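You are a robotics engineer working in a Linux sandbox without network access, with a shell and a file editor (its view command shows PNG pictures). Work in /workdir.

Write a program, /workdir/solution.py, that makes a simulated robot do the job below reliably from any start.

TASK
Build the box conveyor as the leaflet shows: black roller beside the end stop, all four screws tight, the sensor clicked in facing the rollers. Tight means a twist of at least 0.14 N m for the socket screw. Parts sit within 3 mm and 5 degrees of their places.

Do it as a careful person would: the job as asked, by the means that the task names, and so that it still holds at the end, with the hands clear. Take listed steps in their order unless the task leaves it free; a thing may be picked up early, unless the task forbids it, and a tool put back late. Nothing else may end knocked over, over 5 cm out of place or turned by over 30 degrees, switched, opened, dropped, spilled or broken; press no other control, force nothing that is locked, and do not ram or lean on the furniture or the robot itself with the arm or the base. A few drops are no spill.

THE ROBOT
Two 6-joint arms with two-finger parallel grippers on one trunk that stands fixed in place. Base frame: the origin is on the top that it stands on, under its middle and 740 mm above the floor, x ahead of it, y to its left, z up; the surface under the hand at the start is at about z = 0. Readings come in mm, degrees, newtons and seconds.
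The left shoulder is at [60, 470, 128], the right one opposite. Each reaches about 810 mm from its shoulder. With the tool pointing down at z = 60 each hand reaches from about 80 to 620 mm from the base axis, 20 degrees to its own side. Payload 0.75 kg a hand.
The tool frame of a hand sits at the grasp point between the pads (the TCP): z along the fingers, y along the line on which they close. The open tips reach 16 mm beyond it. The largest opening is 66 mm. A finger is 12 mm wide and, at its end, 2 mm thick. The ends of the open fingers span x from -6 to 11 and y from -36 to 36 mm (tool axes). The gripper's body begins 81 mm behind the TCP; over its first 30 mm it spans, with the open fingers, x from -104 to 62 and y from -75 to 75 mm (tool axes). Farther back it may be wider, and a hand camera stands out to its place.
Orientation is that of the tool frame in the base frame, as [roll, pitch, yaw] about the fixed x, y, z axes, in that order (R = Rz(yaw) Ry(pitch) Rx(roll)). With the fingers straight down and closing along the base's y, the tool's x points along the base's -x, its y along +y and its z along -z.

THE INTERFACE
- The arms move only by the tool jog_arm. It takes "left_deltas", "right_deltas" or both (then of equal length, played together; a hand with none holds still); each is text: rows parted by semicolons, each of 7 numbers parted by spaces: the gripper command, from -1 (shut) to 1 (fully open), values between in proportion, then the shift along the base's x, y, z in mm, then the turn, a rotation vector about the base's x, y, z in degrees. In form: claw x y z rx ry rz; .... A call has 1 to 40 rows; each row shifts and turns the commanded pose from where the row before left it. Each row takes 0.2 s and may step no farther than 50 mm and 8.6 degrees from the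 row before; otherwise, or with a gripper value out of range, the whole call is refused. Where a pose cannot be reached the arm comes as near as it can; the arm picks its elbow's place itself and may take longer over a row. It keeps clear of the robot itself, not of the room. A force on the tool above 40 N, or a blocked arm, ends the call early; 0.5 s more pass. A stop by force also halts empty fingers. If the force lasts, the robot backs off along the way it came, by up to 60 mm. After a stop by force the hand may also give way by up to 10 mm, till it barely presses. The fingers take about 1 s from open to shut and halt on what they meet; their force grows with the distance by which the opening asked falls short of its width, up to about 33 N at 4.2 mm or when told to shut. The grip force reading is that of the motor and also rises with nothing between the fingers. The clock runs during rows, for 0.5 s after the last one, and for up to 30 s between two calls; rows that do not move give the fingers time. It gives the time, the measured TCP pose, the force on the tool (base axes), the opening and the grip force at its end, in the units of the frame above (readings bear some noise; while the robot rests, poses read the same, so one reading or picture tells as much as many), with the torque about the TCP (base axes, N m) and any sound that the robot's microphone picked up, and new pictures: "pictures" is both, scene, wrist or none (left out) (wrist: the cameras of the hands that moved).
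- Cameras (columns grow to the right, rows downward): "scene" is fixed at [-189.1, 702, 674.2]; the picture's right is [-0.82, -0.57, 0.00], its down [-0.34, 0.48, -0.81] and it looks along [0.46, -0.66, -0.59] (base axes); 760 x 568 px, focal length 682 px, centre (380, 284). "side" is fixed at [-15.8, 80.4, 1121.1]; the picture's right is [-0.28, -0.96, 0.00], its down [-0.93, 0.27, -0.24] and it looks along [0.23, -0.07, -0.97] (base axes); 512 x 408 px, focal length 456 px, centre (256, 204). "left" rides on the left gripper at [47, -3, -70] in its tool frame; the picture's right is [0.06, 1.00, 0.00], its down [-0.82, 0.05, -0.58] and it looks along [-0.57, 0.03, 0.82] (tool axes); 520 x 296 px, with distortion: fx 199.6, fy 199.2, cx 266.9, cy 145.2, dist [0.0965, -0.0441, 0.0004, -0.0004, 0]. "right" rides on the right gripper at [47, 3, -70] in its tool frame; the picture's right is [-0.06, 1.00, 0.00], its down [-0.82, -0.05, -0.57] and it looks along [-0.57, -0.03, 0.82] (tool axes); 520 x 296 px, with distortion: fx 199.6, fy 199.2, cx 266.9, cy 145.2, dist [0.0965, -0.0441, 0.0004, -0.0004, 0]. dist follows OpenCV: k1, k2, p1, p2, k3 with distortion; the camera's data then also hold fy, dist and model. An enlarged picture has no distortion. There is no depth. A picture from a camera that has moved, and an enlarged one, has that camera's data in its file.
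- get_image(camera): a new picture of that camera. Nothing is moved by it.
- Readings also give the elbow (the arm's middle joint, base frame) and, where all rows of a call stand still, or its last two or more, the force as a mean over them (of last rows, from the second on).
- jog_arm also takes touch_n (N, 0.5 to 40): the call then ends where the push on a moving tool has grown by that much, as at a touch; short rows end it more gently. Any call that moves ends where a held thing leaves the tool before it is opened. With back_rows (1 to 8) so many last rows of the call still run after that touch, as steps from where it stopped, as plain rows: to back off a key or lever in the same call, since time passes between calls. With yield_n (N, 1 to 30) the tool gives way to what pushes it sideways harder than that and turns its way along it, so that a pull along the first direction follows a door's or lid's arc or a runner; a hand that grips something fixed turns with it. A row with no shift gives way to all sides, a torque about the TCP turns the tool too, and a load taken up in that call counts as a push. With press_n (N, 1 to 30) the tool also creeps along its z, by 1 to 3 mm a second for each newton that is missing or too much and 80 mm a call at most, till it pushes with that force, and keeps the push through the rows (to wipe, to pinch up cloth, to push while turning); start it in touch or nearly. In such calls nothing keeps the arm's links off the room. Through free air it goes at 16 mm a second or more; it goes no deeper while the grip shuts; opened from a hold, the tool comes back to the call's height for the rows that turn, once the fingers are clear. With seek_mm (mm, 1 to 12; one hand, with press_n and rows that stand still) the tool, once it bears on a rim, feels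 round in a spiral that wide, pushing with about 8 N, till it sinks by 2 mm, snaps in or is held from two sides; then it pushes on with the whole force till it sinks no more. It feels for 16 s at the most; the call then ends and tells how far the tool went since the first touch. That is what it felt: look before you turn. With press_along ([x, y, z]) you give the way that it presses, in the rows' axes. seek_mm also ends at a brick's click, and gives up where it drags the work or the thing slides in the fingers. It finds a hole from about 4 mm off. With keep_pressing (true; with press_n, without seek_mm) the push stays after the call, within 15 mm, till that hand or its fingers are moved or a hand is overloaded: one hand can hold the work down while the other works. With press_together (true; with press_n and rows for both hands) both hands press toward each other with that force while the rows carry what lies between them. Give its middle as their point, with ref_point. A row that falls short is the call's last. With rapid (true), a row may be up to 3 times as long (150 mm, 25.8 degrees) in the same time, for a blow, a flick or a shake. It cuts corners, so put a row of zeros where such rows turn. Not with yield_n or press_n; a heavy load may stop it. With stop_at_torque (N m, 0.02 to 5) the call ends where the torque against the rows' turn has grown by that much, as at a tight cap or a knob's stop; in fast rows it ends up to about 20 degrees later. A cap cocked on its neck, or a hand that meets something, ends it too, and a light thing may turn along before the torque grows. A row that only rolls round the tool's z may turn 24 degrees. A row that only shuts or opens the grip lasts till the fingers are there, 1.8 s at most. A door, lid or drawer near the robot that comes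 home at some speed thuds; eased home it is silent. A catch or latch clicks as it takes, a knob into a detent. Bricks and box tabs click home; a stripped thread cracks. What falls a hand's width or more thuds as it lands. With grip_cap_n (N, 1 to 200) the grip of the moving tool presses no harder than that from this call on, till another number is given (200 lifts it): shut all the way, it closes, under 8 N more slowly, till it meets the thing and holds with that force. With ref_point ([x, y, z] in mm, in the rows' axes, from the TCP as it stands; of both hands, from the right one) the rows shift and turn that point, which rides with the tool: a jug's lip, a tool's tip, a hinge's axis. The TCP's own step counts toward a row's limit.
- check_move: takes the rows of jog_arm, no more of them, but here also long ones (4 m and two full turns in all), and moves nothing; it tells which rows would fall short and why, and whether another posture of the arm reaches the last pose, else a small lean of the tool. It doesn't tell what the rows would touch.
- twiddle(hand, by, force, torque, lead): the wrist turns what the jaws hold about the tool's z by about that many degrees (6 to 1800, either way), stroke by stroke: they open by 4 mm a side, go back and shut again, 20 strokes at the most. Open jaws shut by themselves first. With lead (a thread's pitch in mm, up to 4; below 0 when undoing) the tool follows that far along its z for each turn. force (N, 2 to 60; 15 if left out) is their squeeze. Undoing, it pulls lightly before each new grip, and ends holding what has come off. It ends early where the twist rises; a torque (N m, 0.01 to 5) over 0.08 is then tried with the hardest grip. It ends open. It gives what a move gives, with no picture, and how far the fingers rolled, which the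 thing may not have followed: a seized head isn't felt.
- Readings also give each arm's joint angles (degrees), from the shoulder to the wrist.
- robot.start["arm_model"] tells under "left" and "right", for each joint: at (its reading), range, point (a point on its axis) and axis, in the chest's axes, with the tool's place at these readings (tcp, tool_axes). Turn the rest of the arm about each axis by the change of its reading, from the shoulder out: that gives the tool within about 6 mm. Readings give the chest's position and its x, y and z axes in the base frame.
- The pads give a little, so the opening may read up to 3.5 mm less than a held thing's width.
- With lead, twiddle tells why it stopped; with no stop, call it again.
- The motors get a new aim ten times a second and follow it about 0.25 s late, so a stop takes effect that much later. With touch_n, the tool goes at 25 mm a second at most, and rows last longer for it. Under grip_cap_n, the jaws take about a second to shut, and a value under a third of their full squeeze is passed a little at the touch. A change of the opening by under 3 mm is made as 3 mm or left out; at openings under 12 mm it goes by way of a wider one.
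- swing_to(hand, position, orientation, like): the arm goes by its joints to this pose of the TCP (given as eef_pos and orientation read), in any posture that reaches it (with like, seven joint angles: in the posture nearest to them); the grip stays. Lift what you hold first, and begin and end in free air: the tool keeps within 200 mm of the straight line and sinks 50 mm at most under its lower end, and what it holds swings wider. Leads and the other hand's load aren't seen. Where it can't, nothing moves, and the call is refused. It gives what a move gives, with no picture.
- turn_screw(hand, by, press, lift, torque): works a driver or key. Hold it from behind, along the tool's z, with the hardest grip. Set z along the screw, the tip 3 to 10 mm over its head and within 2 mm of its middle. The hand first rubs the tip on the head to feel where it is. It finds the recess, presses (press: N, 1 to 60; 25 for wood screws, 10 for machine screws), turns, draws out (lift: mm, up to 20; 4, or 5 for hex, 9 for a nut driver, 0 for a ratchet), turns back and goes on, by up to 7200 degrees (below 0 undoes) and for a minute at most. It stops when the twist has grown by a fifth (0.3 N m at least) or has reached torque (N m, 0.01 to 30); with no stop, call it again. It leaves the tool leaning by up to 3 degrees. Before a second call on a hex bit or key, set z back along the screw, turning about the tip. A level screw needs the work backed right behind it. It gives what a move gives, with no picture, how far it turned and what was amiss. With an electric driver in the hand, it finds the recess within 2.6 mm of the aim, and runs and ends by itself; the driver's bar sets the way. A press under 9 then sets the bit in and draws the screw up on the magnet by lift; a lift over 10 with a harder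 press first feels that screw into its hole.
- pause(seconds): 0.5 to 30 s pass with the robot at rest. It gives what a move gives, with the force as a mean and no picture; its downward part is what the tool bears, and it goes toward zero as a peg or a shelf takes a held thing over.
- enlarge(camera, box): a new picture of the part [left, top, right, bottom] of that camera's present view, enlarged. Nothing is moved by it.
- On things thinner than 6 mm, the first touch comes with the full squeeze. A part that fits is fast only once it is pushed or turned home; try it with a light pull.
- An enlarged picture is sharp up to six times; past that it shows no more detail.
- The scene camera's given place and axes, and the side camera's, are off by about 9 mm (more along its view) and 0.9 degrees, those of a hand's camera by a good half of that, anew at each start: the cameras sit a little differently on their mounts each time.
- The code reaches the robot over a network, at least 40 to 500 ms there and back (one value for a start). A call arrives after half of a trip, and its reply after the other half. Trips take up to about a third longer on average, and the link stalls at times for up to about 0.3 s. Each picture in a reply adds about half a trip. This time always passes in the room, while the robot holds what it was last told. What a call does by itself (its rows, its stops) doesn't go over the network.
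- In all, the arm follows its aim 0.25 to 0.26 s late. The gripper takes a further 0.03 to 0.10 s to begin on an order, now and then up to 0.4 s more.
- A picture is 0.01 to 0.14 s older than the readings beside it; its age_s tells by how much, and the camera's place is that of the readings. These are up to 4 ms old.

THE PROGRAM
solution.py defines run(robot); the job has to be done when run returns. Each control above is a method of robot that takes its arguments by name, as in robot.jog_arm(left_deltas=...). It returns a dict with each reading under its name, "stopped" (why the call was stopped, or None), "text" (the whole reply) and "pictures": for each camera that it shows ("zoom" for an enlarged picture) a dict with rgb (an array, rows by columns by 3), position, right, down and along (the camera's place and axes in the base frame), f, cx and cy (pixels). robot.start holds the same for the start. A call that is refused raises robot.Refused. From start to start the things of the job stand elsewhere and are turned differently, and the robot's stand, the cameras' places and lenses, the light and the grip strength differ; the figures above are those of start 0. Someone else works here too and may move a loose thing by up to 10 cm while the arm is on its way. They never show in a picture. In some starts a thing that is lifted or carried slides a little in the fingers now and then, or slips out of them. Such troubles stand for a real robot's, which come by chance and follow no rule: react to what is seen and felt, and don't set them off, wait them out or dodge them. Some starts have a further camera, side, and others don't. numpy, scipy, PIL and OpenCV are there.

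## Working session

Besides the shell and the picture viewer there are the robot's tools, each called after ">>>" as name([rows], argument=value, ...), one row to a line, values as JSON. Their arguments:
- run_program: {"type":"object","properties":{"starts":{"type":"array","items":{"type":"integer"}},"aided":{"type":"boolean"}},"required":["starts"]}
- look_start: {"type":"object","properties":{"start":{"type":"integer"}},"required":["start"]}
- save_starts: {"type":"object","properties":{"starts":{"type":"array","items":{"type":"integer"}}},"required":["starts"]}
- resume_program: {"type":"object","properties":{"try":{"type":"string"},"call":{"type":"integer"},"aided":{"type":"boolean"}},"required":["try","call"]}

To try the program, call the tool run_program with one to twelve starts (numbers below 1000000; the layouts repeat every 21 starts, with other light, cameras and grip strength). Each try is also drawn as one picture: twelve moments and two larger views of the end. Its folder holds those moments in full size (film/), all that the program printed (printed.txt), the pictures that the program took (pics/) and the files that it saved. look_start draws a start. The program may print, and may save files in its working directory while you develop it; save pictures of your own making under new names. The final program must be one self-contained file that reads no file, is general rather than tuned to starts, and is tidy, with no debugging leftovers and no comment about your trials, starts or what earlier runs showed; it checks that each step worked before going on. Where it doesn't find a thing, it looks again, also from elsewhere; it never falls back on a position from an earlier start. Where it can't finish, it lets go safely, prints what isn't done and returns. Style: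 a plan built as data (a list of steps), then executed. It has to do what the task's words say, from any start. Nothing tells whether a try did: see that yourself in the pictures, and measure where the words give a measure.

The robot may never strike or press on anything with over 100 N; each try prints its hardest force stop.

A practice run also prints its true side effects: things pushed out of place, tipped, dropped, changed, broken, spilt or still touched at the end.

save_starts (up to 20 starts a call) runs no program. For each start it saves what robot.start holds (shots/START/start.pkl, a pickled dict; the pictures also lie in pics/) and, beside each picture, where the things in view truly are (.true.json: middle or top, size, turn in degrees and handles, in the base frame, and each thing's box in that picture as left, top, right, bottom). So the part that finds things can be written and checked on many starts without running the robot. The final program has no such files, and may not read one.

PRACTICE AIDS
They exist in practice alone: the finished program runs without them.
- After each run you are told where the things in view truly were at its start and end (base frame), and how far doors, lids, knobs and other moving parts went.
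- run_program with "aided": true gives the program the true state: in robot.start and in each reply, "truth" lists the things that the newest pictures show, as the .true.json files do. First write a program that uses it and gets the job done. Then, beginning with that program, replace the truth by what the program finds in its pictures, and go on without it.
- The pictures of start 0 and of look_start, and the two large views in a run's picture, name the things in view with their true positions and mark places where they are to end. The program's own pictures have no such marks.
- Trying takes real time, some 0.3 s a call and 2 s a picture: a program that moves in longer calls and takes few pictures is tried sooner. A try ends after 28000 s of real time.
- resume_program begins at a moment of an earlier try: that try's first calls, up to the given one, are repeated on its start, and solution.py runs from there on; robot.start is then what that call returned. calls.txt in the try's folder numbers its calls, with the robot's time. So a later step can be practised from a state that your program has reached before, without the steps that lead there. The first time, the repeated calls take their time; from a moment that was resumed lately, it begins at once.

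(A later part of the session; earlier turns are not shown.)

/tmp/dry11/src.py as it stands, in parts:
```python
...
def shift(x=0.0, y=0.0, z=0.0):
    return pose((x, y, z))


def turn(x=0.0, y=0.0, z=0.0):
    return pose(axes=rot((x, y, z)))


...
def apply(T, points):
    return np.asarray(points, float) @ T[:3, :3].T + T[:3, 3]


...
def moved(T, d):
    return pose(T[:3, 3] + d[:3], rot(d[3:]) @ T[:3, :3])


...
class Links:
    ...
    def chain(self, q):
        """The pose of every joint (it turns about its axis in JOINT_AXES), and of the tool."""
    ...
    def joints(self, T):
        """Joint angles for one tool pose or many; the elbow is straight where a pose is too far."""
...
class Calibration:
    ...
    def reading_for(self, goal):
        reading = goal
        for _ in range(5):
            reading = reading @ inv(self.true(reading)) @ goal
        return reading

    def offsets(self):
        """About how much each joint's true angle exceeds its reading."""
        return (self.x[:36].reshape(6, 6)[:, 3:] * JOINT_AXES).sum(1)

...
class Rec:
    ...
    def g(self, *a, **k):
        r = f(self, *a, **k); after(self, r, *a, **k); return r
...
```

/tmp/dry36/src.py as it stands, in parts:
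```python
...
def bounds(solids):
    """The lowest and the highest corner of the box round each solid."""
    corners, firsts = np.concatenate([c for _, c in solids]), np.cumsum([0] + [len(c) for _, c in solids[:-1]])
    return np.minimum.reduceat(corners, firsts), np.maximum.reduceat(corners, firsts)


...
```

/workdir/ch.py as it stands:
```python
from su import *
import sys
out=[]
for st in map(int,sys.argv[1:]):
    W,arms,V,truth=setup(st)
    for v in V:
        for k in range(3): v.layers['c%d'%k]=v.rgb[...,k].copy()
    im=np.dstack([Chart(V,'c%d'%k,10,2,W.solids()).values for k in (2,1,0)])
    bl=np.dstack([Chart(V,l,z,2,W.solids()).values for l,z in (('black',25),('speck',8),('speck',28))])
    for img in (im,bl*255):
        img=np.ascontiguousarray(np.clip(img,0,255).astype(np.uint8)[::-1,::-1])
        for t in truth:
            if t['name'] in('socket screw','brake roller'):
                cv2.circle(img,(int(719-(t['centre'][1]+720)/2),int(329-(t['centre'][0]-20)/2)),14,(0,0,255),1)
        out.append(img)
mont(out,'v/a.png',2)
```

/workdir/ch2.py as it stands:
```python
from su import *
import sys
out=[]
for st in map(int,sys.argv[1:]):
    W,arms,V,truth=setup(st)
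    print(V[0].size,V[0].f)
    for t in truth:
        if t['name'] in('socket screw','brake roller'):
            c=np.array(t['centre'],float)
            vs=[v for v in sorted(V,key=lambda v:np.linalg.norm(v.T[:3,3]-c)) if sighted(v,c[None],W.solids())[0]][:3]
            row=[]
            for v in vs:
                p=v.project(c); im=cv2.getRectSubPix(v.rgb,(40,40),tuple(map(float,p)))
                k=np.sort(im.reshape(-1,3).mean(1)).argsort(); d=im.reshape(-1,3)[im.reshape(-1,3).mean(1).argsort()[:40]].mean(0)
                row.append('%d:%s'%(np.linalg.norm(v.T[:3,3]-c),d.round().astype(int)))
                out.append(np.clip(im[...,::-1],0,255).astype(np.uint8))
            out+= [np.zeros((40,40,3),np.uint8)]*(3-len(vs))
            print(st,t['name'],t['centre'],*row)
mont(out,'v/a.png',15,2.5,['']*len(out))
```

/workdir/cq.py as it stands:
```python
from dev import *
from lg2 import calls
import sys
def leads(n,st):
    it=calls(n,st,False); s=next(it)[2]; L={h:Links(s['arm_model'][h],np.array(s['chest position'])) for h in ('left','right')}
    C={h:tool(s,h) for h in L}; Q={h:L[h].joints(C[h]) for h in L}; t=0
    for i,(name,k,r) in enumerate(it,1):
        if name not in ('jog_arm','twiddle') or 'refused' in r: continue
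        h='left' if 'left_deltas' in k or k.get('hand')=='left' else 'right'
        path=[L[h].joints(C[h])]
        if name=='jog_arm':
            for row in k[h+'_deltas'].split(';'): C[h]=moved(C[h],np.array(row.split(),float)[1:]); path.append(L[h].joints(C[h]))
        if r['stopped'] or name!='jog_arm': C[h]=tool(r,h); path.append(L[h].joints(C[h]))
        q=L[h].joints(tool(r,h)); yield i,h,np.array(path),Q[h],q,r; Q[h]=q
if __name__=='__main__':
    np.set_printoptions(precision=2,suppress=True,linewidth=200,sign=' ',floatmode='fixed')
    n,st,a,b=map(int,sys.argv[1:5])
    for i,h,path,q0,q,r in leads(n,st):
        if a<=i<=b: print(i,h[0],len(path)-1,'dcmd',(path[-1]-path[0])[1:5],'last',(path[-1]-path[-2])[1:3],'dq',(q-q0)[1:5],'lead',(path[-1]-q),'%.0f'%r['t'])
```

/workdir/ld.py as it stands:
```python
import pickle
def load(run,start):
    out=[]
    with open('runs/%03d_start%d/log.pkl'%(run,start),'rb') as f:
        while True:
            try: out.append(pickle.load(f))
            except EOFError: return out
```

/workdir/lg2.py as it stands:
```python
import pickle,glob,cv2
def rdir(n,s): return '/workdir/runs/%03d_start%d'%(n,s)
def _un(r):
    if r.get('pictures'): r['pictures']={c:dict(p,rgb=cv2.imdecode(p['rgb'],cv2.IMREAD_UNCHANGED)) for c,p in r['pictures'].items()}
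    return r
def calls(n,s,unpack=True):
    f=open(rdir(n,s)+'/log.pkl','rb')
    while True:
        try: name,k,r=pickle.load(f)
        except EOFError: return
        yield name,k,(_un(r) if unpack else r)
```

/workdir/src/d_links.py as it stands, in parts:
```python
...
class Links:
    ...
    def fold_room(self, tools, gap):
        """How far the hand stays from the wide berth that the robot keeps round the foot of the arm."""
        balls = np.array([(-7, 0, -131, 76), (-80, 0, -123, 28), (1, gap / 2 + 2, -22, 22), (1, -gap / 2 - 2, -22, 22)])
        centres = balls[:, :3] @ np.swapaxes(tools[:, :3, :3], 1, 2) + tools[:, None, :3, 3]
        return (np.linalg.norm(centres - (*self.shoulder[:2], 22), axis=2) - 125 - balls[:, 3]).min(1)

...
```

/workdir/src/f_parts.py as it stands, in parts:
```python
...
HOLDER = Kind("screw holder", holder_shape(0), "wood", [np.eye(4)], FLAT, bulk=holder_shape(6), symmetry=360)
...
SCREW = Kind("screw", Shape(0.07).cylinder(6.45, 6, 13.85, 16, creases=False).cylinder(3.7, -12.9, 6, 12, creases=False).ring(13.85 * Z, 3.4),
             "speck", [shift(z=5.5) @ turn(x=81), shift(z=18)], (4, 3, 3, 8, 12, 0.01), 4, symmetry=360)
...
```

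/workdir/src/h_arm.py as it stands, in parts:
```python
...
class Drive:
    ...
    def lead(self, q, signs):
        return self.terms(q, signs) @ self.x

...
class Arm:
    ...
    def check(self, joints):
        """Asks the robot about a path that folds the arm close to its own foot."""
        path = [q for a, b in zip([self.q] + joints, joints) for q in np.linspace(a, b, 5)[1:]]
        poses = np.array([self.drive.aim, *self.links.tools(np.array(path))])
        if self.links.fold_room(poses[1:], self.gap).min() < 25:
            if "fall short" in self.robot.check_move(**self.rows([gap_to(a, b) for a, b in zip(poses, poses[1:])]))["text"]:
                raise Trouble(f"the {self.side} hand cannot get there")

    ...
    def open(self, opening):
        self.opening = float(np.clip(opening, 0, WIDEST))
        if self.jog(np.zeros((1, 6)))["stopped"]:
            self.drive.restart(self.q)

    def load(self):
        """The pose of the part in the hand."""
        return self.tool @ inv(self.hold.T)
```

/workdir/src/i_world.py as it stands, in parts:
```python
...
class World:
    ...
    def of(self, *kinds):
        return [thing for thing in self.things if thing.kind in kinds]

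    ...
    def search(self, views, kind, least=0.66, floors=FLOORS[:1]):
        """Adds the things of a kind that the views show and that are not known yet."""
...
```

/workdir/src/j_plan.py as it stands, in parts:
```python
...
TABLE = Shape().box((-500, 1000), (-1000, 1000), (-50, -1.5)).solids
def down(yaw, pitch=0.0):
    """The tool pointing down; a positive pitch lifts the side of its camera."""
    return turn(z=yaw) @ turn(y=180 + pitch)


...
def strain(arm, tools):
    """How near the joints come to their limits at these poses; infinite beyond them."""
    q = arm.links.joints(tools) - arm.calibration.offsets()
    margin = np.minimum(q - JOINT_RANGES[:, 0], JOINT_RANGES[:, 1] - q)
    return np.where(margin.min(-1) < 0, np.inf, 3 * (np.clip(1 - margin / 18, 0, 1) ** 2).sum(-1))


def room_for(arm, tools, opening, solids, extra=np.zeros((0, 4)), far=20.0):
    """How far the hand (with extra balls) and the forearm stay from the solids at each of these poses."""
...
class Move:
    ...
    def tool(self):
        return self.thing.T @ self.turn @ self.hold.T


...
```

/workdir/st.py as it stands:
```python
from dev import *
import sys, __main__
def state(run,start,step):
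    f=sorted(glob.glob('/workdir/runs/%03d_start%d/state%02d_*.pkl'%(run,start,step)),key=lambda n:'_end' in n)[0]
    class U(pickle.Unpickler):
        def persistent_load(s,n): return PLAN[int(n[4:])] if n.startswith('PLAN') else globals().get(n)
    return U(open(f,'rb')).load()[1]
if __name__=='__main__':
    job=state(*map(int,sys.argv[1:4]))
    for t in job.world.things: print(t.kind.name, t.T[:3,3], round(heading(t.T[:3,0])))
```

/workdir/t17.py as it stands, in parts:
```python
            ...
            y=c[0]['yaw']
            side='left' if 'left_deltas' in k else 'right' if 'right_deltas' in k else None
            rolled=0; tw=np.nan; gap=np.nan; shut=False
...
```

View /workdir/o.png

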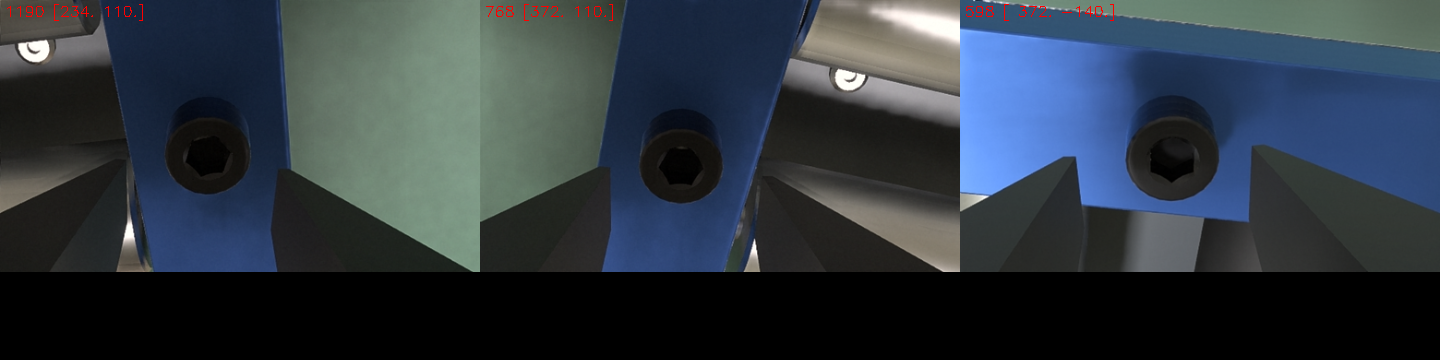

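```bash
cd /workdir && cat > p1.py <<'EOF'
from st import *
job=state(42,80,17); w=job.world; P=job.planner; arm=job.arms[1]
s=w.of(SCREW)[0]; holder=w.of(HOLDER)[0]
print('offsets',arm.calibration.offsets(),'hand',arm.links.hand,arm.links.upper,arm.links.fore,arm.links.shoulder,'driver',apply(holder.T,(77.5,0,0)))
print('wall',[bounds([x]) for x in w.room[-2:-1]])
for p in [(185,-470),(178,-470),(170,-470),(175,-500),(165,-520),(170,-430)]:
  for label,solids in (('holder',w.solids([s])),('none',w.solids([s,holder]))):
    rng=np.random.default_rng(0); n=40000
    tools=np.tile(np.eye(4),(n,1,1))
    tools[:,:3,:3]=Rotation.from_euler('ZYX',rng.uniform((0,120,-45),(360,240,45),(n,3)),degrees=True).as_matrix()
    tools[:,:3,3]=(*p,12); tools=tools@shift(-2.4,0,-16)
    st_=np.isfinite(strain(arm,tools)); q=arm.links.joints(tools)
    fold=arm.links.fold_room(arm.links.tools(q-arm.calibration.offsets()),0)>1
    ok=st_&fold; room=np.full(n,-9.); room[ok]=room_for(arm,tools[ok],0.0,solids+TABLE,far=12.)
    tilt=np.degrees(np.arccos(-tools[:,2,2])); g=room>1
    print(p,label,'joints',st_.sum(),'fold',fold.sum(),'both',ok.sum(),'all',g.sum(),'tilt',np.percentile(tilt[g],[0,50,100]) if g.any() else '', 'q',(q[g].min(0),q[g].max(0)) if g.any() else '')
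EOF
python3 p1.py; python3 - <<'EOF'
import pickle
s=pickle.load(open('/workdir/shots/0/start.pkl','rb')); print(s['arm_model']['right']['range'], s['arm_model']['right']['at'])
EOF
```

```text
offsets [-0.64 -0.4   0.14  0.04  2.36 -1.53] hand 199.82081973608257 305.88051588814875 300.04947925300587 [  59.9 -470.1  128. ] driver [ 216.54 -416.2    -0.1 ]
wall [(array([[-400., -733.,    0.]]), array([[ 900., -633., 1000.]]))]
(185, -470) holder joints 33022 fold 8706 both 7872 all 1303 tilt [22.91 43.12 64.  ] q (array([ -27.42,    1.61,  116.66,   -2.13,   64.32, -169.17]), array([  3.61,  36.  , 136.65,  16.83,  91.21, 166.39]))
(185, -470) none joints 33022 fold 8706 both 7872 all 5378 tilt [19.63 41.54 64.45] q (array([ -27.42,   -0.97,  116.64,  -20.11,   62.61, -169.51]), array([ 35.52,  36.12, 137.95,  16.83,  91.28, 166.47]))
(178, -470) holder joints 33090 fold 3541 both 3184 all 157 tilt [42.64 58.11 64.  ] q (array([ -22.26,   17.78,  118.2 ,   -0.3 ,   76.41, -166.07]), array([  0.29,  35.33, 128.25,  12.44,  90.34, 166.47]))
(178, -470) none joints 33090 fold 3541 both 3184 all 842 tilt [39.1  51.3  64.07] q (array([ -22.26,   15.33,  118.18,  -12.42,   74.61, -169.33]), array([ 22.53,  35.46, 129.16,  12.44,  90.4 , 166.47]))
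(170, -470) holder joints 33248 fold 14 both 14 all 0 tilt  q 
(170, -470) none joints 33248 fold 14 both 14 all 0 tilt  q 
(175, -500) holder joints 33014 fold 4128 both 3715 all 1102 tilt [32.61 45.39 64.07] q (array([ -26.75,    9.94,  117.9 ,  -10.52,   70.49, -169.4 ]), array([  3.65,  35.54, 132.16,   6.95,  90.55, 166.41]))
(175, -500) none joints 33014 fold 4128 both 3715 all 1605 tilt [32.61 46.48 64.07] q (array([ -26.75,    9.94,  117.9 ,  -13.79,   70.49, -169.4 ]), array([ 11.42,  35.54, 132.16,   6.95,  90.55, 166.41]))
(165, -520) holder joints 33043 fold 2368 both 2156 all 184 tilt [46.67 58.72 64.07] q (array([ -23.53,   21.34,  118.67,  -10.04,   79.08, -169.31]), array([ -6.94,  35.21, 126.09,  -0.49,  90.09, 166.36]))
(165, -520) none joints 33043 fold 2368 both 2156 all 192 tilt [46.67 58.64 64.07] q (array([ -23.53,   21.34,  118.67,  -10.04,   79.08, -169.31]), array([ -6.94,  35.21, 126.09,  -0.49,  90.09, 166.36]))
(170, -430) holder joints 33045 fold 2980 both 2657 all 0 tilt  q 
(170, -430) none joints 33045 fold 2980 both 2657 all 1347 tilt [37.38 50.16 64.45] q (array([  -2.68,   13.95,  118.41,  -11.84,   73.35, -169.5 ]), array([ 42.35,  35.52, 130.07,  12.46,  90.24, 166.46]))
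[[-175.0, 175.0], [-104.0, 70.0], [0.0, 0.0], [2.0, 178.0], [-175.0, 175.0], [-105.0, 126.0], [-175.0, 175.0]] [51.25, 13.91, 0.0, 70.54, 0.0, 96.3, 51.14]
```

```bash
cd /workdir && python3 - <<'EOF'
import glob,re
for f in sorted(glob.glob('runs/0[34]*_start*/notes.txt')):
    L=open(f).read().splitlines()
    for i,l in enumerate(L):
        if ' plan ' in l and ' screw ' in l and ('open 42.5' in l or 'open 35.5' in l):
            res=''
            for m in L[i+1:i+22]:
                if ' plan ' in m: res='replanned'; break
                if re.search(r'open [lr] 0 gap',m): res=m.split('   ')[-1]; break
            print(f[5:16],l[l.index('plan'):][:110],'=>',res)
EOF
cat > p2.py <<'EOF'
from st import *
for run,start in [(42,80),(40,59),(48,86),(48,85),(42,63),(42,67),(48,90),(48,92)]:
    job=state(run,start,17); arm=job.arms[1]; out=[]
    for p,lean in [((190,-470),35),((190,-520),30),((190,-400),30)]:
        for yaw in (0,90,180):
            T=shift(*p,8)@turn(y=lean)@down(yaw+1)@shift(z=-16)
            q=arm.links.joints(T[None]); a=arm.links.fold_room(arm.links.tools(q-arm.calibration.offsets()),0)[0]
            R=arm.calibration.reading_for(T); b=arm.links.fold_room(R[None],0)[0]
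            qq=arm.links.joints(R); c=arm.links.fold_room(arm.links.tools((qq+arm.drive.lead(qq,np.zeros(6)))[None]),0)[0]
            out.append('%.0f/%.0f/%.0f'%(a,b,c))
    print(run,start,*out)
EOF
python3 p2.py
```

```text
031_start2/ plan right screw 201.9 -410.4 5.7 cost 15 tilt 20 hold 2 -0 14 0 -137 117 open 42.50 spot 449 -339 6 =>  open r 0 gap 27.2
031_start31 plan right screw 282.9 -175.5 5.7 cost 28 tilt 30 hold 2 -0 14 0 -137 117 open 42.50 spot 330 -262 6 =>  open r 0 gap 7.0
031_start32 plan right screw 196.6 -288.2 5.7 cost 14 tilt 10 hold 2 -0 14 0 -137 117 open 42.50 spot 399 -381 6 =>  open r 0 gap 27.3
031_start34 plan right screw 210.0 -313.7 19.5 cost 22 tilt 13 hold 2 0 14 -90 0 -0 open 42.50 spot 111 -124 6 =>  open r 0 gap 27.4
031_start36 plan right screw 249.7 -515.7 5.7 cost 13 tilt 10 hold 2 0 14 -99 0 0 open 42.50 spot 435 -369 5 =>  open r 0 gap 27.3
031_start38 plan right screw 188.2 -510.6 5.6 cost 27 tilt 20 hold 2 0 14 -99 0 0 open 42.50 spot 144 45 5 => replanned
031_start38 plan right screw 171.3 -491.0 11.2 cost 30 tilt 40 hold 2 0 14 -99 0 0 open 42.50 spot 437 -364 6 =>  open r 0 gap 0.0
031_start38 plan right screw 171.0 -491.4 11.5 cost 27 tilt 40 hold 2 -0 14 0 -137 117 open 42.50 spot 350 -373 6 =>  open r 0 gap 0.0
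031_start38 plan right screw 171.1 -491.5 11.4 cost 31 tilt 40 hold 2 -0 14 0 -137 117 open 42.50 spot 326 -351 6 =>  open r 0 gap 0.0
031_start38 plan right screw 171.3 -490.9 11.4 cost 34 tilt 40 hold 2 -0 14 0 -137 117 open 42.50 spot 279 -281 6 =>  open r 0 gap 0.0
031_start38 plan right screw 171.1 -491.4 7.7 cost 51 tilt 49 hold 2 0 14 -90 0 -0 open 42.50 spot 388 -420 6 => 
035_start38 plan right screw 187.7 -510.7 5.7 cost 29 tilt 31 hold 2 0 14 -90 0 -0 open 42.50 spot 90 -195 6 =>  open r 0 gap 7.2
035_start38 plan right screw 189.6 -511.3 6.0 cost 35 tilt 31 hold 2 0 14 -90 0 -0 open 42.50 spot 144 45 5 => replanned
035_start38 plan right screw 189.6 -511.3 6.0 cost 35 tilt 31 hold 2 0 14 -90 0 -0 open 42.50 spot 144 45 5 => replanned
035_start38 plan right screw 195.4 -500.6 5.8 cost 29 tilt 31 hold 2 0 14 -90 0 -0 open 35.50 spot 388 -404 6 =>  open r 0 gap 7.2
035_start38 plan right screw 196.5 -501.1 6.0 cost 33 tilt 32 hold 2 0 14 -90 0 -0 open 42.50 spot 349 -424 6 =>  open r 0 gap 0.0
035_start38 plan right screw 198.4 -485.4 5.6 cost 33 tilt 31 hold 2 0 14 -90 0 -0 open 35.50 spot 145 43 6 =>  open r 0 gap 0.0
036_start38 plan right screw 187.7 -510.7 5.7 cost 29 tilt 31 hold 2 0 14 -90 0 -0 open 42.50 spot 90 -195 6 =>  open r 0 gap 7.2
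037_start65 plan right screw 201.2 -410.1 5.7 cost 14 tilt 30 hold 2 -0 14 0 -137 117 open 42.50 spot 104 -167 6 =>  open r 0 gap 27.2
040_start53 plan right screw 198.3 -286.6 5.7 cost 12 tilt 10 hold 2 -0 14 0 -137 117 open 42.50 spot 392 -426 6 => replanned
040_start53 plan right screw 197.1 -287.0 5.8 cost 12 tilt 10 hold 2 0 14 -99 0 0 open 42.50 spot 384 -411 6 =>  open r 0 gap 27.5
040_start59 plan right screw 188.4 -511.2 5.7 cost 27 tilt 31 hold 2 0 14 -90 0 -0 open 42.50 spot 403 -384 6 =>  open r 0 gap 7.1
042_start67 plan right screw 368.2 -301.1 6.7 cost 23 tilt 15 hold 2 -0 14 0 -137 117 open 35.50 spot 416 -395 6 => replanned
042_start67 plan right screw 368.5 -301.4 4.7 cost 24 tilt 11 hold 2 -0 14 0 -137 117 open 42.50 spot 412 -410 6 => replanned
042_start67 plan right screw 367.8 -301.9 10.7 cost 31 tilt 29 hold 2 -0 14 0 -137 117 open 42.50 spot 126 -146 6 =>  open r 0 gap 0.0
042_start73 plan right screw 282.8 -175.4 5.7 cost 31 tilt 30 hold 2 -0 14 0 -137 117 open 42.50 spot 350 -360 6 =>  open r 0 gap 7.0
042_start73 plan right screw 270.1 -173.1 6.0 cost 25 tilt 39 hold 2 -0 14 0 -137 117 open 42.50 spot 328 -320 6 =>  open r 0 gap 7.0
042_start80 plan right screw 188.0 -511.0 5.7 cost 27 tilt 31 hold 2 0 14 -90 0 -0 open 42.50 spot 90 -195 5 =>  open r 0 gap 9.0
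042_start80 plan right screw 188.6 -510.7 6.0 cost 28 tilt 31 hold 2 0 14 -90 0 -0 open 35.50 spot 104 -167 6 => replanned
042_start80 plan right screw 192.6 -504.1 6.1 cost 28 tilt 22 hold 2 0 14 0 -127 127 open 42.50 spot 414 -353 6 =>  open r 0 gap 7.9
048_start86 plan right screw 202.1 -410.7 5.7 cost 14 tilt 30 hold 2 -0 14 0 -137 117 open 42.50 spot 122 -146 6 =>  open r 0 gap 27.5
048_start95 plan right screw 196.9 -288.3 5.7 cost 12 tilt 10 hold 2 0 14 -99 0 0 open 42.50 spot 98 -190 6 =>  open r 0 gap 27.1
42 80 11/12/14 10/12/13 13/13/15 16/18/19 16/18/19 18/18/20 23/25/26 23/25/26 25/26/27
40 59 11/13/13 10/12/12 13/14/14 16/18/18 17/18/18 18/19/19 24/25/25 23/25/25 25/26/26
48 86 4/4/4 4/3/3 6/5/6 8/7/8 8/7/8 9/8/9 18/18/19 18/17/18 20/19/20
48 85 9/10/10 8/9/8 10/11/11 14/15/15 14/14/14 16/16/16 21/22/22 21/21/21 23/22/23
42 63 5/6/6 4/5/5 6/7/7 12/13/14 13/14/14 14/14/14 14/15/15 13/15/15 15/16/16
42 67 6/6/7 5/5/6 7/7/7 12/12/13 12/12/13 14/12/13 16/16/17 16/16/17 18/17/18
48 90 2/2/3 2/1/1 4/3/3 5/5/6 5/4/5 7/6/7 16/16/17 16/16/17 18/17/18
48 92 2/3/4 2/2/3 4/3/5 8/8/10 8/8/10 9/8/10 13/13/14 13/14/15 15/14/16
```

```bash
cd /workdir && python3 - <<'EOF'
import glob,re
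for f in sorted(glob.glob('runs/0[34]*_start*/notes.txt')):
    L=open(f).read().splitlines()
    for i,l in enumerate(L):
        if re.search(r's  (rake|aside) ',l):
            res=''
            for m in L[i+1:i+22]:
                if ' confirm ' in m or '!!' in m: res=m[m.index('s ')+2:][:90]; break
            print(f[5:16],l[l.index('s ')+2:][:110],'=>',res)
EOF
grep -n "STEP 1[57]" -A32 runs/048_start86/notes.txt | grep -v move | cut -c1-170 | head -70
```

```text
030_start13  rake right 302.1 -131.0 11.9 way -16.0 31.0 truth [304.0, -136.0, 11.0, 81] =>   confirm False screw 286.1 -100.0 11.9 err -16.9 33.0 0.9 fits scr:0.73/56/1.0
031_start31  rake right 263.1 -175.6 5.5 way -33.3 -10.6 truth [264.0, -176.0, 5.0, 81] =>   confirm True screw 232.5 -175.9 5.5 err -1.5 1.1 0.5 fits scr:0.79/112/1.0
031_start32  rake right 186.3 -559.7 8.2 way -23.3 -11.6 truth [197.0, -560.0, 5.0, 81] => !! set screw 4: the right hand cannot get there
031_start32  rake right 179.4 -567.9 5.9 way 12.7 -14.0 truth [190.0, -569.0, 5.0, 81] => !! set screw 4: the right arm was stopped: stopped in row 7 (right hand): the force on the
031_start32  rake right 187.5 -580.2 5.7 way -13.1 -7.4 truth [198.0, -581.0, 5.0, 81] => !! set screw 4: the right arm was stopped: stopped in row 26 (right hand): the force on th
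031_start32  rake right 187.5 -580.0 5.7 way -28.8 -10.5 truth [198.0, -581.0, 5.0, 81] =>   confirm True screw 186.8 -581.5 5.6 err -10.2 0.5 0.6 fits scr:0.85/107/1.0
031_start34  rake right 302.1 -131.3 11.6 way 25.3 19.1 truth [304.0, -136.0, 11.0, 81] =>   confirm True screw 324.7 -126.1 9.0 err -2.3 4.9 -2.0 fits scr:0.85/124/1.0
031_start38  rake right 188.6 -510.2 5.7 way 27.7 17.8 truth [197.0, -510.0, 5.0, 81] =>   confirm True screw 174.5 -492.2 16.6 err -4.5 -3.2 11.6 fits scr:0.73/28/1.0
031_start38  rake right 171.1 -491.4 11.7 way 25.8 9.4 truth [179.0, -489.0, 5.0, 81] => !! set screw 4: the right hand cannot get there
031_start38  rake right 171.3 -491.0 11.2 way 9.7 -32.6 truth [179.0, -489.0, 5.0, 81] => !! set screw 4: the right hand cannot get there
031_start38  rake right 171.0 -491.4 11.5 way 21.9 -19.5 truth [179.0, -489.0, 5.0, 81] => !! set screw 4: the right hand cannot get there
031_start38  rake right 171.4 -490.9 11.2 way 8.3 -33.5 truth [179.0, -489.0, 5.0, 81] => !! set screw 4: the right hand cannot get there
031_start38  rake right 171.1 -491.5 11.4 way 12.9 -30.5 truth [179.0, -489.0, 5.0, 81] => !! set screw 4: the right hand cannot get there
031_start38  rake right 171.1 -491.5 11.4 way 22.3 -26.8 truth [179.0, -489.0, 5.0, 81] => !! set screw 4: the right hand cannot get there
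031_start38  rake right 171.0 -491.3 11.5 way 5.3 -32.8 truth [179.0, -489.0, 5.0, 81] => !! set screw 4: the right hand cannot get there
031_start38  rake right 171.3 -490.9 11.4 way 28.8 10.3 truth [179.0, -489.0, 5.0, 81] => !! set screw 4: the right hand cannot get there
031_start38  rake right 171.1 -491.4 11.4 way 11.4 -31.5 truth [179.0, -489.0, 5.0, 81] => !! set screw 4: the right hand cannot get there
031_start38  rake right 171.0 -491.2 11.6 way 9.2 -31.4 truth [179.0, -489.0, 5.0, 81] => !! set screw 4: the right hand cannot get there
031_start38  rake right 171.1 -490.9 11.5 way 5.7 -32.3 truth [179.0, -489.0, 5.0, 81] => !! set screw 4: the right hand cannot get there
031_start38  rake right 170.6 -489.8 8.7 way 24.7 -14.2 truth [179.0, -489.0, 5.0, 81] => !! set screw 4: the right hand cannot get there
031_start38  rake right 170.2 -489.4 8.8 way 17.1 -18.9 truth [179.0, -489.0, 5.0, 81] => !! set screw 4: the right hand cannot get there
031_start38  rake right 171.1 -491.4 7.7 way 17.5 3.0 truth [179.0, -489.0, 5.0, 81] => !! set screw 4: the right arm was stopped: out of reach
034_start32  aside 245.9 -469.7 -0.6 31.2 18.0 =>   confirm True screw 186.6 -558.9 6.4 err -10.4 1.1 1.4 fits scr:0.86/123/0.8
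035_start38  aside 190.8 -342.7 -0.3 False => !! set screw 4: the right arm was stopped: stopped in row 11 (right hand): the force on th
035_start38  rake right 198.4 -485.4 5.6 way 21.0 -27.8 truth [207.0, -485.0, 5.0, 81] => !! set screw 4: the right arm was stopped: stopped in row 11 (right hand): the force on th
035_start38  aside 190.8 -342.7 -0.3 False => !! set screw 4: the right arm was stopped: stopped in row 11 (right hand): the force on th
035_start38  rake right 202.9 -491.3 5.6 way 32.2 -2.2 truth [211.0, -490.0, 5.0, 81] => !! set screw 4: the right arm was stopped: stopped in row 11 (right hand): the force on th
035_start38  aside 190.8 -342.7 -0.3 False =>   confirm True screw 208.5 -472.4 5.6 err -8.5 -0.4 0.6 fits scr:0.80/117/0.9
035_start38  rake right 208.5 -492.7 5.7 way 26.9 17.0 truth [217.0, -492.0, 5.0, 81] =>   confirm True screw 208.5 -472.4 5.6 err -8.5 -0.4 0.6 fits scr:0.80/117/0.9
036_start38  aside 190.8 -342.7 -0.3 False =>   confirm True screw 188.3 -490.1 5.9 err -7.7 -1.1 0.9 fits scr:0.79/112/0.9
036_start38  rake right 188.4 -486.3 6.1 way 7.0 -26.2 truth [196.0, -485.0, 5.0, 81] =>   confirm True screw 188.3 -490.1 5.9 err -7.7 -1.1 0.9 fits scr:0.79/112/0.9
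036_start38  aside 190.8 -342.7 -0.3 False =>   confirm True screw 190.1 -474.0 5.7 err -7.9 -1.0 0.7 fits scr:0.73/110/0.9
036_start38  rake right 188.2 -490.1 6.0 way 4.4 18.6 truth [196.0, -489.0, 5.0, 81] =>   confirm True screw 190.1 -474.0 5.7 err -7.9 -1.0 0.7 fits scr:0.73/110/0.9
036_start38  aside 190.8 -342.7 -0.3 False =>   confirm True screw 192.8 -463.0 5.6 err -7.2 -2.0 0.6 fits scr:0.77/104/1.0
036_start38  rake right 190.3 -474.7 5.6 way 14.2 8.0 truth [198.0, -473.0, 5.0, 81] =>   confirm True screw 192.8 -463.0 5.6 err -7.2 -2.0 0.6 fits scr:0.77/104/1.0
036_start38  aside 190.8 -342.7 -0.3 False =>   confirm True screw 192.7 -462.8 5.7 err -7.3 -1.8 0.7 fits scr:0.77/104/1.0
036_start38  rake right 192.9 -462.8 5.6 way 11.2 -22.6 truth [200.0, -461.0, 5.0, 81] =>   confirm True screw 192.7 -462.8 5.7 err -7.3 -1.8 0.7 fits scr:0.77/104/1.0
036_start38  aside 190.8 -342.7 -0.3 False =>   confirm True screw 189.4 -491.0 5.5 err -7.6 -1.0 0.5 fits scr:0.74/115/1.0
036_start38  rake right 192.8 -462.7 5.6 way -3.7 -30.2 truth [200.0, -461.0, 5.0, 81] =>   confirm True screw 189.4 -491.0 5.5 err -7.6 -1.0 0.5 fits scr:0.74/115/1.0
036_start38  aside 190.8 -342.7 -0.3 False => !! set screw 4: the right hand cannot get there
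036_start38  rake right 189.4 -491.3 5.6 way -5.5 -28.9 truth [197.0, -490.0, 5.0, 81] => !! set screw 4: the right hand cannot get there
036_start38  aside 190.8 -342.7 -0.3 False =>   confirm True screw 187.7 -535.5 5.7 err -8.3 -0.5 0.7 fits scr:0.70/110/0.9
036_start38  rake right 189.7 -508.5 5.9 way -1.8 -33.7 truth [198.0, -508.0, 5.0, 81] =>   confirm True screw 187.7 -535.5 5.7 err -8.3 -0.5 0.7 fits scr:0.70/110/0.9
037_start65  aside 295.4 -464.6 -0.3 False =>   confirm True screw 195.3 -576.0 5.6 err 3.3 -2.0 0.6 fits scr:0.79/105/1.0
037_start65  rake right 217.3 -558.2 5.0 way -25.4 -20.6 truth [213.0, -556.0, 5.0, 80] =>   confirm True screw 195.3 -576.0 5.6 err 3.3 -2.0 0.6 fits scr:0.79/105/1.0
040_start53  aside 246.0 -469.8 1.0 36.0 0.0 =>   confirm True screw 186.6 -559.5 5.6 err -10.4 0.5 0.6 fits scr:0.80/122/1.0
040_start53  rake right 430.9 -373.1 19.7 way 8.3 -33.8 truth [439.0, -369.0, 20.0, 180] =>   confirm False sensor 435.1 -390.0 19.8 err -15.9 30.0 -0.2 fits sen:0.50/206/1.0
042_start67  aside 318.7 -379.1 0.3 False =>   confirm False screw 375.9 -329.5 9.1 err -7.1 12.5 4.1 fits scr:0.56/112/1.0
042_start67  rake right 370.8 -315.0 9.1 way 10.3 -29.1 truth [368.0, -316.0, 8.0, 101] =>   confirm False screw 375.9 -329.5 9.1 err -7.1 12.5 4.1 fits scr:0.56/112/1.0
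042_start76  aside 206.0 -316.9 0.1 False =>   confirm True screw 327.1 -114.8 15.9 err -2.9 3.2 4.9 fits scr:0.72/108/1.0
042_start76  rake right 302.1 -131.8 10.8 way 25.3 19.1 truth [304.0, -136.0, 11.0, 81] =>   confirm True screw 327.1 -114.8 15.9 err -2.9 3.2 4.9 fits scr:0.72/108/1.0
046_start42  aside 259.0 -452.9 1.4 False => !! seat rail 2: no hand can get at the rail
046_start42  aside 259.0 -452.9 1.4 False => !! seat rail 2: no hand can get at the rail
046_start42  aside 259.0 -452.9 1.4 False => !! seat rail 2: no hand can get at the rail
046_start42  aside 259.0 -452.9 1.4 False => !! seat rail 2: no hand can get at the rail
046_start42  aside 259.0 -452.9 1.4 False => !! seat rail 2: no hand can get at the rail
046_start42  aside 259.0 -452.9 1.4 False => !! seat rail 2: no hand can get at the rail
046_start42  aside 259.0 -452.9 1.4 False => !! seat rail 2: no hand can get at the rail
046_start42  aside 259.0 -452.9 1.4 False => !! seat rail 2: no hand can get at the rail
046_start42  aside 259.0 -452.9 1.4 False => !! seat rail 2: no hand can get at the rail
046_start42  aside 259.0 -452.9 1.4 False => !! seat rail 2: no hand can get at the rail
046_start42  aside 259.0 -452.9 1.4 False => !! seat rail 2: no hand can get at the rail
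046_start42  aside 259.0 -452.9 1.4 False => !! seat rail 2: no hand can get at the rail
046_start42  aside 259.0 -452.9 1.4 False => !! seat rail 2: no hand can get at the rail
046_start42  aside 259.0 -452.9 1.4 False => !! seat rail 2: no hand can get at the rail
046_start42  aside 259.0 -452.9 1.4 False => !! seat rail 2: no hand can get at the rail
046_start42  aside 259.0 -452.9 1.4 False => !! seat rail 2: no hand can get at the rail
046_start42  aside 259.0 -452.9 1.4 False => !! seat rail 2: no hand can get at the rail
046_start42  aside 259.0 -452.9 1.4 False => !! seat rail 2: no hand can get at the rail
046_start42  aside 259.0 -452.9 1.4 False => !! seat rail 2: no hand can get at the rail
046_start42  aside 259.0 -452.9 1.4 False => !! seat rail 2: no hand can get at the rail
046_start42  aside 259.0 -452.9 1.4 False => !! seat rail 2: no hand can get at the rail
046_start42  aside 259.0 -452.9 1.4 False => !! seat rail 2: no hand can get at the rail
046_start42  aside 259.0 -452.9 1.4 False => !! seat rail 2: no hand can get at the rail
046_start42  aside 259.0 -452.9 1.4 False => !! seat rail 2: no hand can get at the rail
046_start42  aside 259.0 -452.9 1.4 False => !! seat rail 2: no hand can get at the rail
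046_start42  aside 259.0 -452.9 1.4 False => !! seat rail 2: no hand can get at the rail
046_start42  aside 259.0 -452.9 1.4 False => !! seat rail 2: no hand can get at the rail
046_start42  aside 259.0 -452.9 1.4 False => !! seat rail 2: no hand can get at the rail
046_start42  aside 259.0 -452.9 1.4 False => !! seat rail 2: no hand can get at the rail
046_start42  aside 259.0 -452.9 1.4 False => !! seat rail 2: no hand can get at the rail
046_start42  aside 259.0 -452.9 1.4 False => !! seat rail 2: no hand can get at the rail
046_start42  aside 259.0 -452.9 1.4 False => !! seat rail 2: no hand can get at the rail
046_start42  aside 259.0 -452.9 1.4 False => !! seat rail 2: no hand can get at the rail
046_start42  aside 259.0 -452.9 1.4 False => !! seat rail 2: no hand can get at the rail
046_start42  aside 259.0 -452.9 1.4 False => !! seat rail 2: no hand can get at the rail
046_start42  aside 259.0 -452.9 1.4 False => !! seat rail 2: no hand can get at the rail
046_start42  aside 259.0 -452.9 1.4 False => !! seat rail 2: no hand can get at the rail
046_start42  aside 259.0 -452.9 1.4 False => !! seat rail 2: no hand can get at the rail
046_start42  aside 259.0 -452.9 1.4 False => !! seat rail 2: no hand can get at the rail
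046_start42  aside 259.0 -452.9 1.4 False => !! seat rail 2: no hand can get at the rail
047_start42  aside 259.0 -452.9 1.4 False =>   confirm True rail 56.7 -14.2 12.9 err -2.3 -0.2 -0.1 fits rai:0.86/142/1.0
047_start42  rake right 40.8 -17.7 13.0 way 34.2 1.1 truth [43.0, -19.0, 13.0, 90] =>   confirm True rail 56.7 -14.2 12.9 err -2.3 -0.2 -0.1 fits rai:0.86/142/1.0
047_start42  aside 259.0 -452.9 1.4 False =>   confirm True rail 76.4 -11.4 7.0 err -1.6 1.6 -0.0 fits rai:0.88/180/1.0
047_start42  rake right 56.4 -14.2 12.9 way 31.8 2.0 truth [59.0, -14.0, 13.0, 90] =>   confirm True rail 76.4 -11.4 7.0 err -1.6 1.6 -0.0 fits rai:0.88/180/1.0
048_start86  aside 296.3 -465.0 -0.3 False => !! set screw 4: the right hand cannot get there
048_start86  rake right 216.7 -558.2 6.0 way -13.7 -12.2 truth [213.0, -556.0, 5.0, 80] => !! set screw 4: the right hand cannot get there
048_start86  aside 296.3 -465.0 -0.3 False => !! set screw 4: the right hand cannot get there
048_start86  rake right 216.3 -558.2 6.0 way -22.9 -13.8 truth [213.0, -556.0, 5.0, 80] => !! set screw 4: the right hand cannot get there
048_start86  aside 296.3 -465.0 -0.3 False =>   confirm True screw 205.4 -544.5 5.7 err 3.4 -1.5 0.7 fits scr:0.80/121/1.0
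048_start86  rake right 216.2 -558.1 6.2 way -18.5 4.8 truth [213.0, -556.0, 5.0, 80] =>   confirm True screw 205.4 -544.5 5.7 err 3.4 -1.5 0.7 fits scr:0.80/121/1.0
048_start86  aside 296.3 -465.0 -0.3 36.0 0.0 =>   confirm True screw 204.8 -544.0 6.0 err 2.8 -1.0 1.0 fits scr:0.78/116/1.0
048_start95  aside 246.2 -470.1 1.2 36.0 0.0 =>   confirm True screw 186.9 -559.8 5.7 err -10.1 0.2 0.7 fits scr:0.84/122/1.0
480:702 1003s STEP 15 set screw 3
481-702 1003s  plan right screw 215.6 -558.0 5.7 cost 13 tilt 17 hold 12 0 12 0 -85 0 open 28 spot 148 -203 6
482-703 1007s    open r 28 gap 27.8
484-705 1012s !! set screw 3: the right hand cannot get there
485-705 1012s  plan right screw 215.6 -558.0 5.7 cost 13 tilt 17 hold 12 0 12 0 -85 0 open 28 spot 132 -231 6
486-706 1015s    open r 28 gap 27.8
487-707 1015s !! set screw 3: the right hand cannot get there
488-707 1015s  plan right screw 202.1 -410.7 5.7 cost 14 tilt 30 hold 2 -0 14 0 -137 117 open 42.50 spot 122 -146 6
489-708 1019s    open r 42.50 gap 42.6
491-712 1022s   confirm True screw 202.8 -409.6 5.8 err 3.8 -0.6 0.8 fits scr:0.81/120/0.8
493-715 1024s   confirm True screw 202.9 -409.7 5.9 err 3.9 -0.7 0.9 fits scr:0.81/120/0.8
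499-721 1033s    open r 0 gap 27.5
501-724 1035s   measure True tool 207.6 -412.2 59.1 hold 0.9 0.5 13.3 3.0 136.6 -114.3 err 3.2 -0.6 -1.0 S 236.9 -191.0 q 2 129 17 76 26 scr:0.87/91/0.8 fra:0.81/1/1.0
503-727 1042s   measure True tool 118.8 -148.1 63.0 hold 1.5 0.6 14.8 1.0 137.3 -115.3 err 1.8 -1.7 1.4 S 236.9 -191.0 q 12 111 4 55 147 scr:0.86/91/0.8 fra:0.66/11/1.0
506-731 1048s    open r 42.50 gap 42.6
509-735 1051s   confirm True screw 122.7 -146.0 5.5 err 1.7 -2.0 0.5 fits scr:0.86/119/0.9
510-735 1051s  plan right screw 122.7 -146.0 5.5 cost 8 tilt 41 hold 8 0 21 -0 -140 -0 open 28 spot False
511-736 1053s    open r 28 gap 27.5
--
597:916 1286s STEP 17 set screw 4
598-916 1286s  plan right screw 215.6 -558.0 5.7 cost 19 tilt 17 hold 12 0 12 0 -85 0 open 28 spot 94 -229 6
599-917 1290s    open r 28 gap 28.1
600-918 1290s !! set screw 4: the right hand cannot get there
602-919 1292s  plan right screw 215.6 -558.0 5.7 cost 17 tilt 17 hold 12 0 12 0 -85 0 open 28 spot 418 -398 6
603-920 1295s    open r 28 gap 28.1
604-921 1295s !! set screw 4: the right hand cannot get there
605-921 1295s  plan right screw 215.6 -558.0 5.7 cost 19 tilt 17 hold 12 0 12 0 -85 0 open 21 spot 125 -252 6
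606-922 1300s    open r 66.00 gap 66.1
608-925 1307s   confirm True screw 216.7 -558.2 6.0 err 3.7 -2.2 1.0 fits scr:0.75/112/1.0
609-925 1307s  aside 296.3 -465.0 -0.3 False
610-925 1307s  rake right 216.7 -558.2 6.0 way -13.7 -12.2 truth [213.0, -556.0, 5.0, 80]
611-926 1311s    open r 0 gap 0.0
612-927 1311s !! set screw 4: the right hand cannot get there
613-928 1313s    open r 15.00 gap 15.1
615-929 1315s  plan right screw 216.7 -558.2 6.0 cost 28 tilt 17 hold 12 0 12 0 -85 0 open 21 spot 121 -207 6
616-930 1319s    open r 66.00 gap 65.8
618-933 1321s   confirm True screw 216.3 -558.2 6.0 err 3.3 -2.2 1.0 fits scr:0.74/113/1.0
619-933 1321s  aside 296.3 -465.0 -0.3 False
620-933 1321s  rake right 216.3 -558.2 6.0 way -22.9 -13.8 truth [213.0, -556.0, 5.0, 80]
621-934 1326s    open r 0 gap 0.0
622-935 1326s !! set screw 4: the right hand cannot get there
623-936 1328s    open r 15.00 gap 15.1
625-937 1329s  plan right screw 216.3 -558.2 6.0 cost 18 tilt 17 hold 12 0 12 0 -85 0 open 28 spot 119 -225 6
626-938 1333s    open r 66.00 gap 65.8
628-941 1335s   confirm True screw 216.2 -558.1 6.2 err 3.2 -2.1 1.2 fits scr:0.75/112/1.0
629-941 1335s  aside 296.3 -465.0 -0.3 False
```

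```bash
cd /workdir && cat > p3.py <<'EOF'
from st import *
from ld import load
job=state(48,86,15); arm=job.arms[1]
L=load(48,86)
for n in range(700,960):
    name,k,r=L[n]
    if name=='check_move' and 'fall short' in r['text']:
        t=r['text']; print(n,len(k['right_deltas'].split(';')),t[:900].replace('\n',' | ')); print()
EOF
python3 p3.py; cat fp.py 2>/dev/null | head -40; ls -la fp.pkl ch.py ch2.py cq.py
```

```text
705 20 right hand would fall short: row 16 (row 16: the arm would meet the robot's body; short by 8.0 mm and 0.0 degrees; another posture of the arm reaches the last pose)

707 20 right hand would fall short: row 16 (row 16: the arm would meet the robot's body; short by 8.0 mm and 0.0 degrees; another posture of the arm reaches the last pose)

918 20 right hand would fall short: row 16 (row 16: the arm would meet the robot's body; short by 7.0 mm and 0.0 degrees; another posture of the arm reaches the last pose)

921 20 right hand would fall short: row 16 (row 16: the arm would meet the robot's body; short by 7.0 mm and 0.0 degrees; another posture of the arm reaches the last pose)

927 20 right hand would fall short: row 15, 16, 17, 18, 19, 20 (row 15: the arm would meet the robot's body; short by 6.0 mm and 0.0 degrees; no clear posture reaches the last pose from here; it does with the tool turned by [-4.0, 14.0, 1.0] degrees about the base axes)

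935 20 right hand would fall short: row 17, 18, 19, 20 (row 17: the arm would meet the robot's body; short by 6.0 mm and 0.0 degrees; no clear posture reaches the last pose from here; it does with the tool turned by [-7.0, 13.0, 2.0] degrees about the base axes)

-rw-r--r-- 1 agent agent  710 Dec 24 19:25 ch.py
-rw-r--r-- 1 agent agent  937 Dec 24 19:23 ch2.py
-rw-r--r-- 1 agent agent 1171 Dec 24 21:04 cq.py
-rw-r--r-- 1 agent agent  763 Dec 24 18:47 fp.pkl
```

```bash
cd /workdir && cat > p3.py <<'EOF'
from st import *
from ld import load
import re
job=state(48,86,15); arm=job.arms[1]
L=load(48,86)
last=None
for n in range(700,960):
    name,k,r=L[n]
    if 'right_eef_pos' in r: last=r
    if name=='check_move' and 'fall short' in r['text']:
        rows=np.array([[float(v) for v in x.split()] for x in k['right_deltas'].split(';')])
        T=tool(last,'right'); q=arm.links.joints(T); T=arm.links.chain(q+arm.drive.lead(q,np.zeros(6)))[1]
        first=int(re.search(r'row (\d+)',r['text']).group(1))
        for i,row in enumerate(rows):
            T=moved(T,row[1:])
            if i+1 in (first-1,first): print(n,i+1,'claw %.2f'%row[0],T[:3,3],'z',T[:3,2],'x',T[:3,0],'q',arm.links.joints(T),'fold',arm.links.fold_room(T[None],33*(row[0]+1)))
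EOF
python3 p3.py; cat cq.py; grep -l "check_move" runs/*/calls.txt | awk -F/ '{print $2}' | tr '\n' ' ' | cut -c1-600; for d in runs/03[2-3]*; do echo $d $(wc -l < $d/calls.txt); done
```

```text
705 15 claw -0.15 [ 221.63 -561.31   32.15] z [ 0.33  0.09 -0.94] x [-0.87  0.41 -0.26] q [-48.43 -14.03 146.98  27.21  41.28 -44.66] fold [11.38]
705 16 claw -0.15 [ 223.01 -560.39   21.25] z [ 0.32  0.08 -0.94] x [-0.87  0.41 -0.26] q [-47.24 -11.38 147.97  28.58  37.56 -45.52] fold [5.33]
707 15 claw -0.15 [ 221.63 -561.31   32.15] z [ 0.33  0.09 -0.94] x [-0.87  0.41 -0.26] q [-48.43 -14.03 146.98  27.21  41.28 -44.66] fold [11.38]
707 16 claw -0.15 [ 223.01 -560.39   21.25] z [ 0.32  0.08 -0.94] x [-0.87  0.41 -0.26] q [-47.24 -11.38 147.97  28.58  37.56 -45.52] fold [5.33]
918 15 claw -0.15 [ 222.2  -562.61   28.4 ] z [ 0.34  0.1  -0.94] x [-0.87  0.4  -0.27] q [-49.58 -12.62 147.24  29.28  40.43 -48.31] fold [9.45]
918 16 claw -0.15 [ 223.64 -561.67   17.51] z [ 0.33  0.09 -0.94] x [-0.87  0.41 -0.27] q [-48.4   -9.89 148.19  30.96  36.71 -49.5 ] fold [3.55]
921 15 claw -0.15 [ 222.91 -562.81   27.22] z [ 0.34  0.1  -0.94] x [-0.87  0.4  -0.27] q [-49.64 -12.02 147.17  29.74  40.19 -48.84] fold [9.43]
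921 16 claw -0.15 [ 224.34 -561.88   16.32] z [ 0.33  0.1  -0.94] x [-0.87  0.41 -0.27] q [-48.47  -9.28 148.11  31.49  36.49 -50.1 ] fold [3.59]
927 14 claw -1.00 [ 233.69 -555.05   51.28] z [ 0.38  0.16 -0.91] x [-0.41 -0.85 -0.32] q [ -50.09  -14.84  144.14   31.84   48.23 -132.56] fold [20.76]
927 15 claw -1.00 [ 233.11 -555.33   39.94] z [ 0.37  0.16 -0.91] x [-0.42 -0.85 -0.32] q [ -50.08  -12.57  145.41   33.42   45.12 -134.89] fold [13.04]
935 16 claw -1.00 [ 235.67 -556.59   31.5 ] z [ 0.31  0.29 -0.91] x [-0.29 -0.88 -0.38] q [ -51.46   -3.7   140.92   33.04   49.99 -143.96] fold [22.77]
935 17 claw -1.00 [ 230.2  -560.45   31.47] z [ 0.31  0.29 -0.91] x [-0.29 -0.88 -0.38] q [ -53.54   -3.81  141.02   32.51   50.68 -145.53] fold [21.39]
from dev import *
from lg2 import calls
import sys
def leads(n,st):
    it=calls(n,st,False); s=next(it)[2]; L={h:Links(s['arm_model'][h],np.array(s['chest position'])) for h in ('left','right')}
    C={h:tool(s,h) for h in L}; Q={h:L[h].joints(C[h]) for h in L}; t=0
    for i,(name,k,r) in enumerate(it,1):
        if name not in ('jog_arm','twiddle') or 'refused' in r: continue
        h='left' if 'left_deltas' in k or k.get('hand')=='left' else 'right'
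        path=[L[h].joints(C[h])]
        if name=='jog_arm':
            for row in k[h+'_deltas'].split(';'): C[h]=moved(C[h],np.array(row.split(),float)[1:]); path.append(L[h].joints(C[h]))
        if r['stopped'] or name!='jog_arm': C[h]=tool(r,h); path.append(L[h].joints(C[h]))
        q=L[h].joints(tool(r,h)); yield i,h,np.array(path),Q[h],q,r; Q[h]=q
if __name__=='__main__':
    np.set_printoptions(precision=2,suppress=True,linewidth=200,sign=' ',floatmode='fixed')
    n,st,a,b=map(int,sys.argv[1:5])
    for i,h,path,q0,q,r in leads(n,st):
        if a<=i<=b: print(i,h[0],len(path)-1,'dcmd',(path[-1]-path[0])[1:5],'last',(path[-1]-path[-2])[1:3],'dq',(q-q0)[1:5],'lead',(path[-1]-q),'%.0f'%r['t'])
028_start11 029_start11 030_start0 031_start2 031_start26 031_start31 031_start32 031_start34 031_start36 031_start38 032_start17 032_start38 033_start2 033_start32 034_start32 035_start38 036_start38 037_start27 037_start33 037_start39 037_start65 040_start45 040_start51 040_start53 040_start56 040_start57 040_start59 042_start79 042_start80 042_start82 048_start86 048_start90 048_start91 048_start93 048_start95 049_start104 049_start107 049_start117 049_start119 049_start120 049_start122 049_start123 
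runs/032_start17 501
runs/032_start38 501
runs/033_start2 1005
runs/033_start32 1005
```

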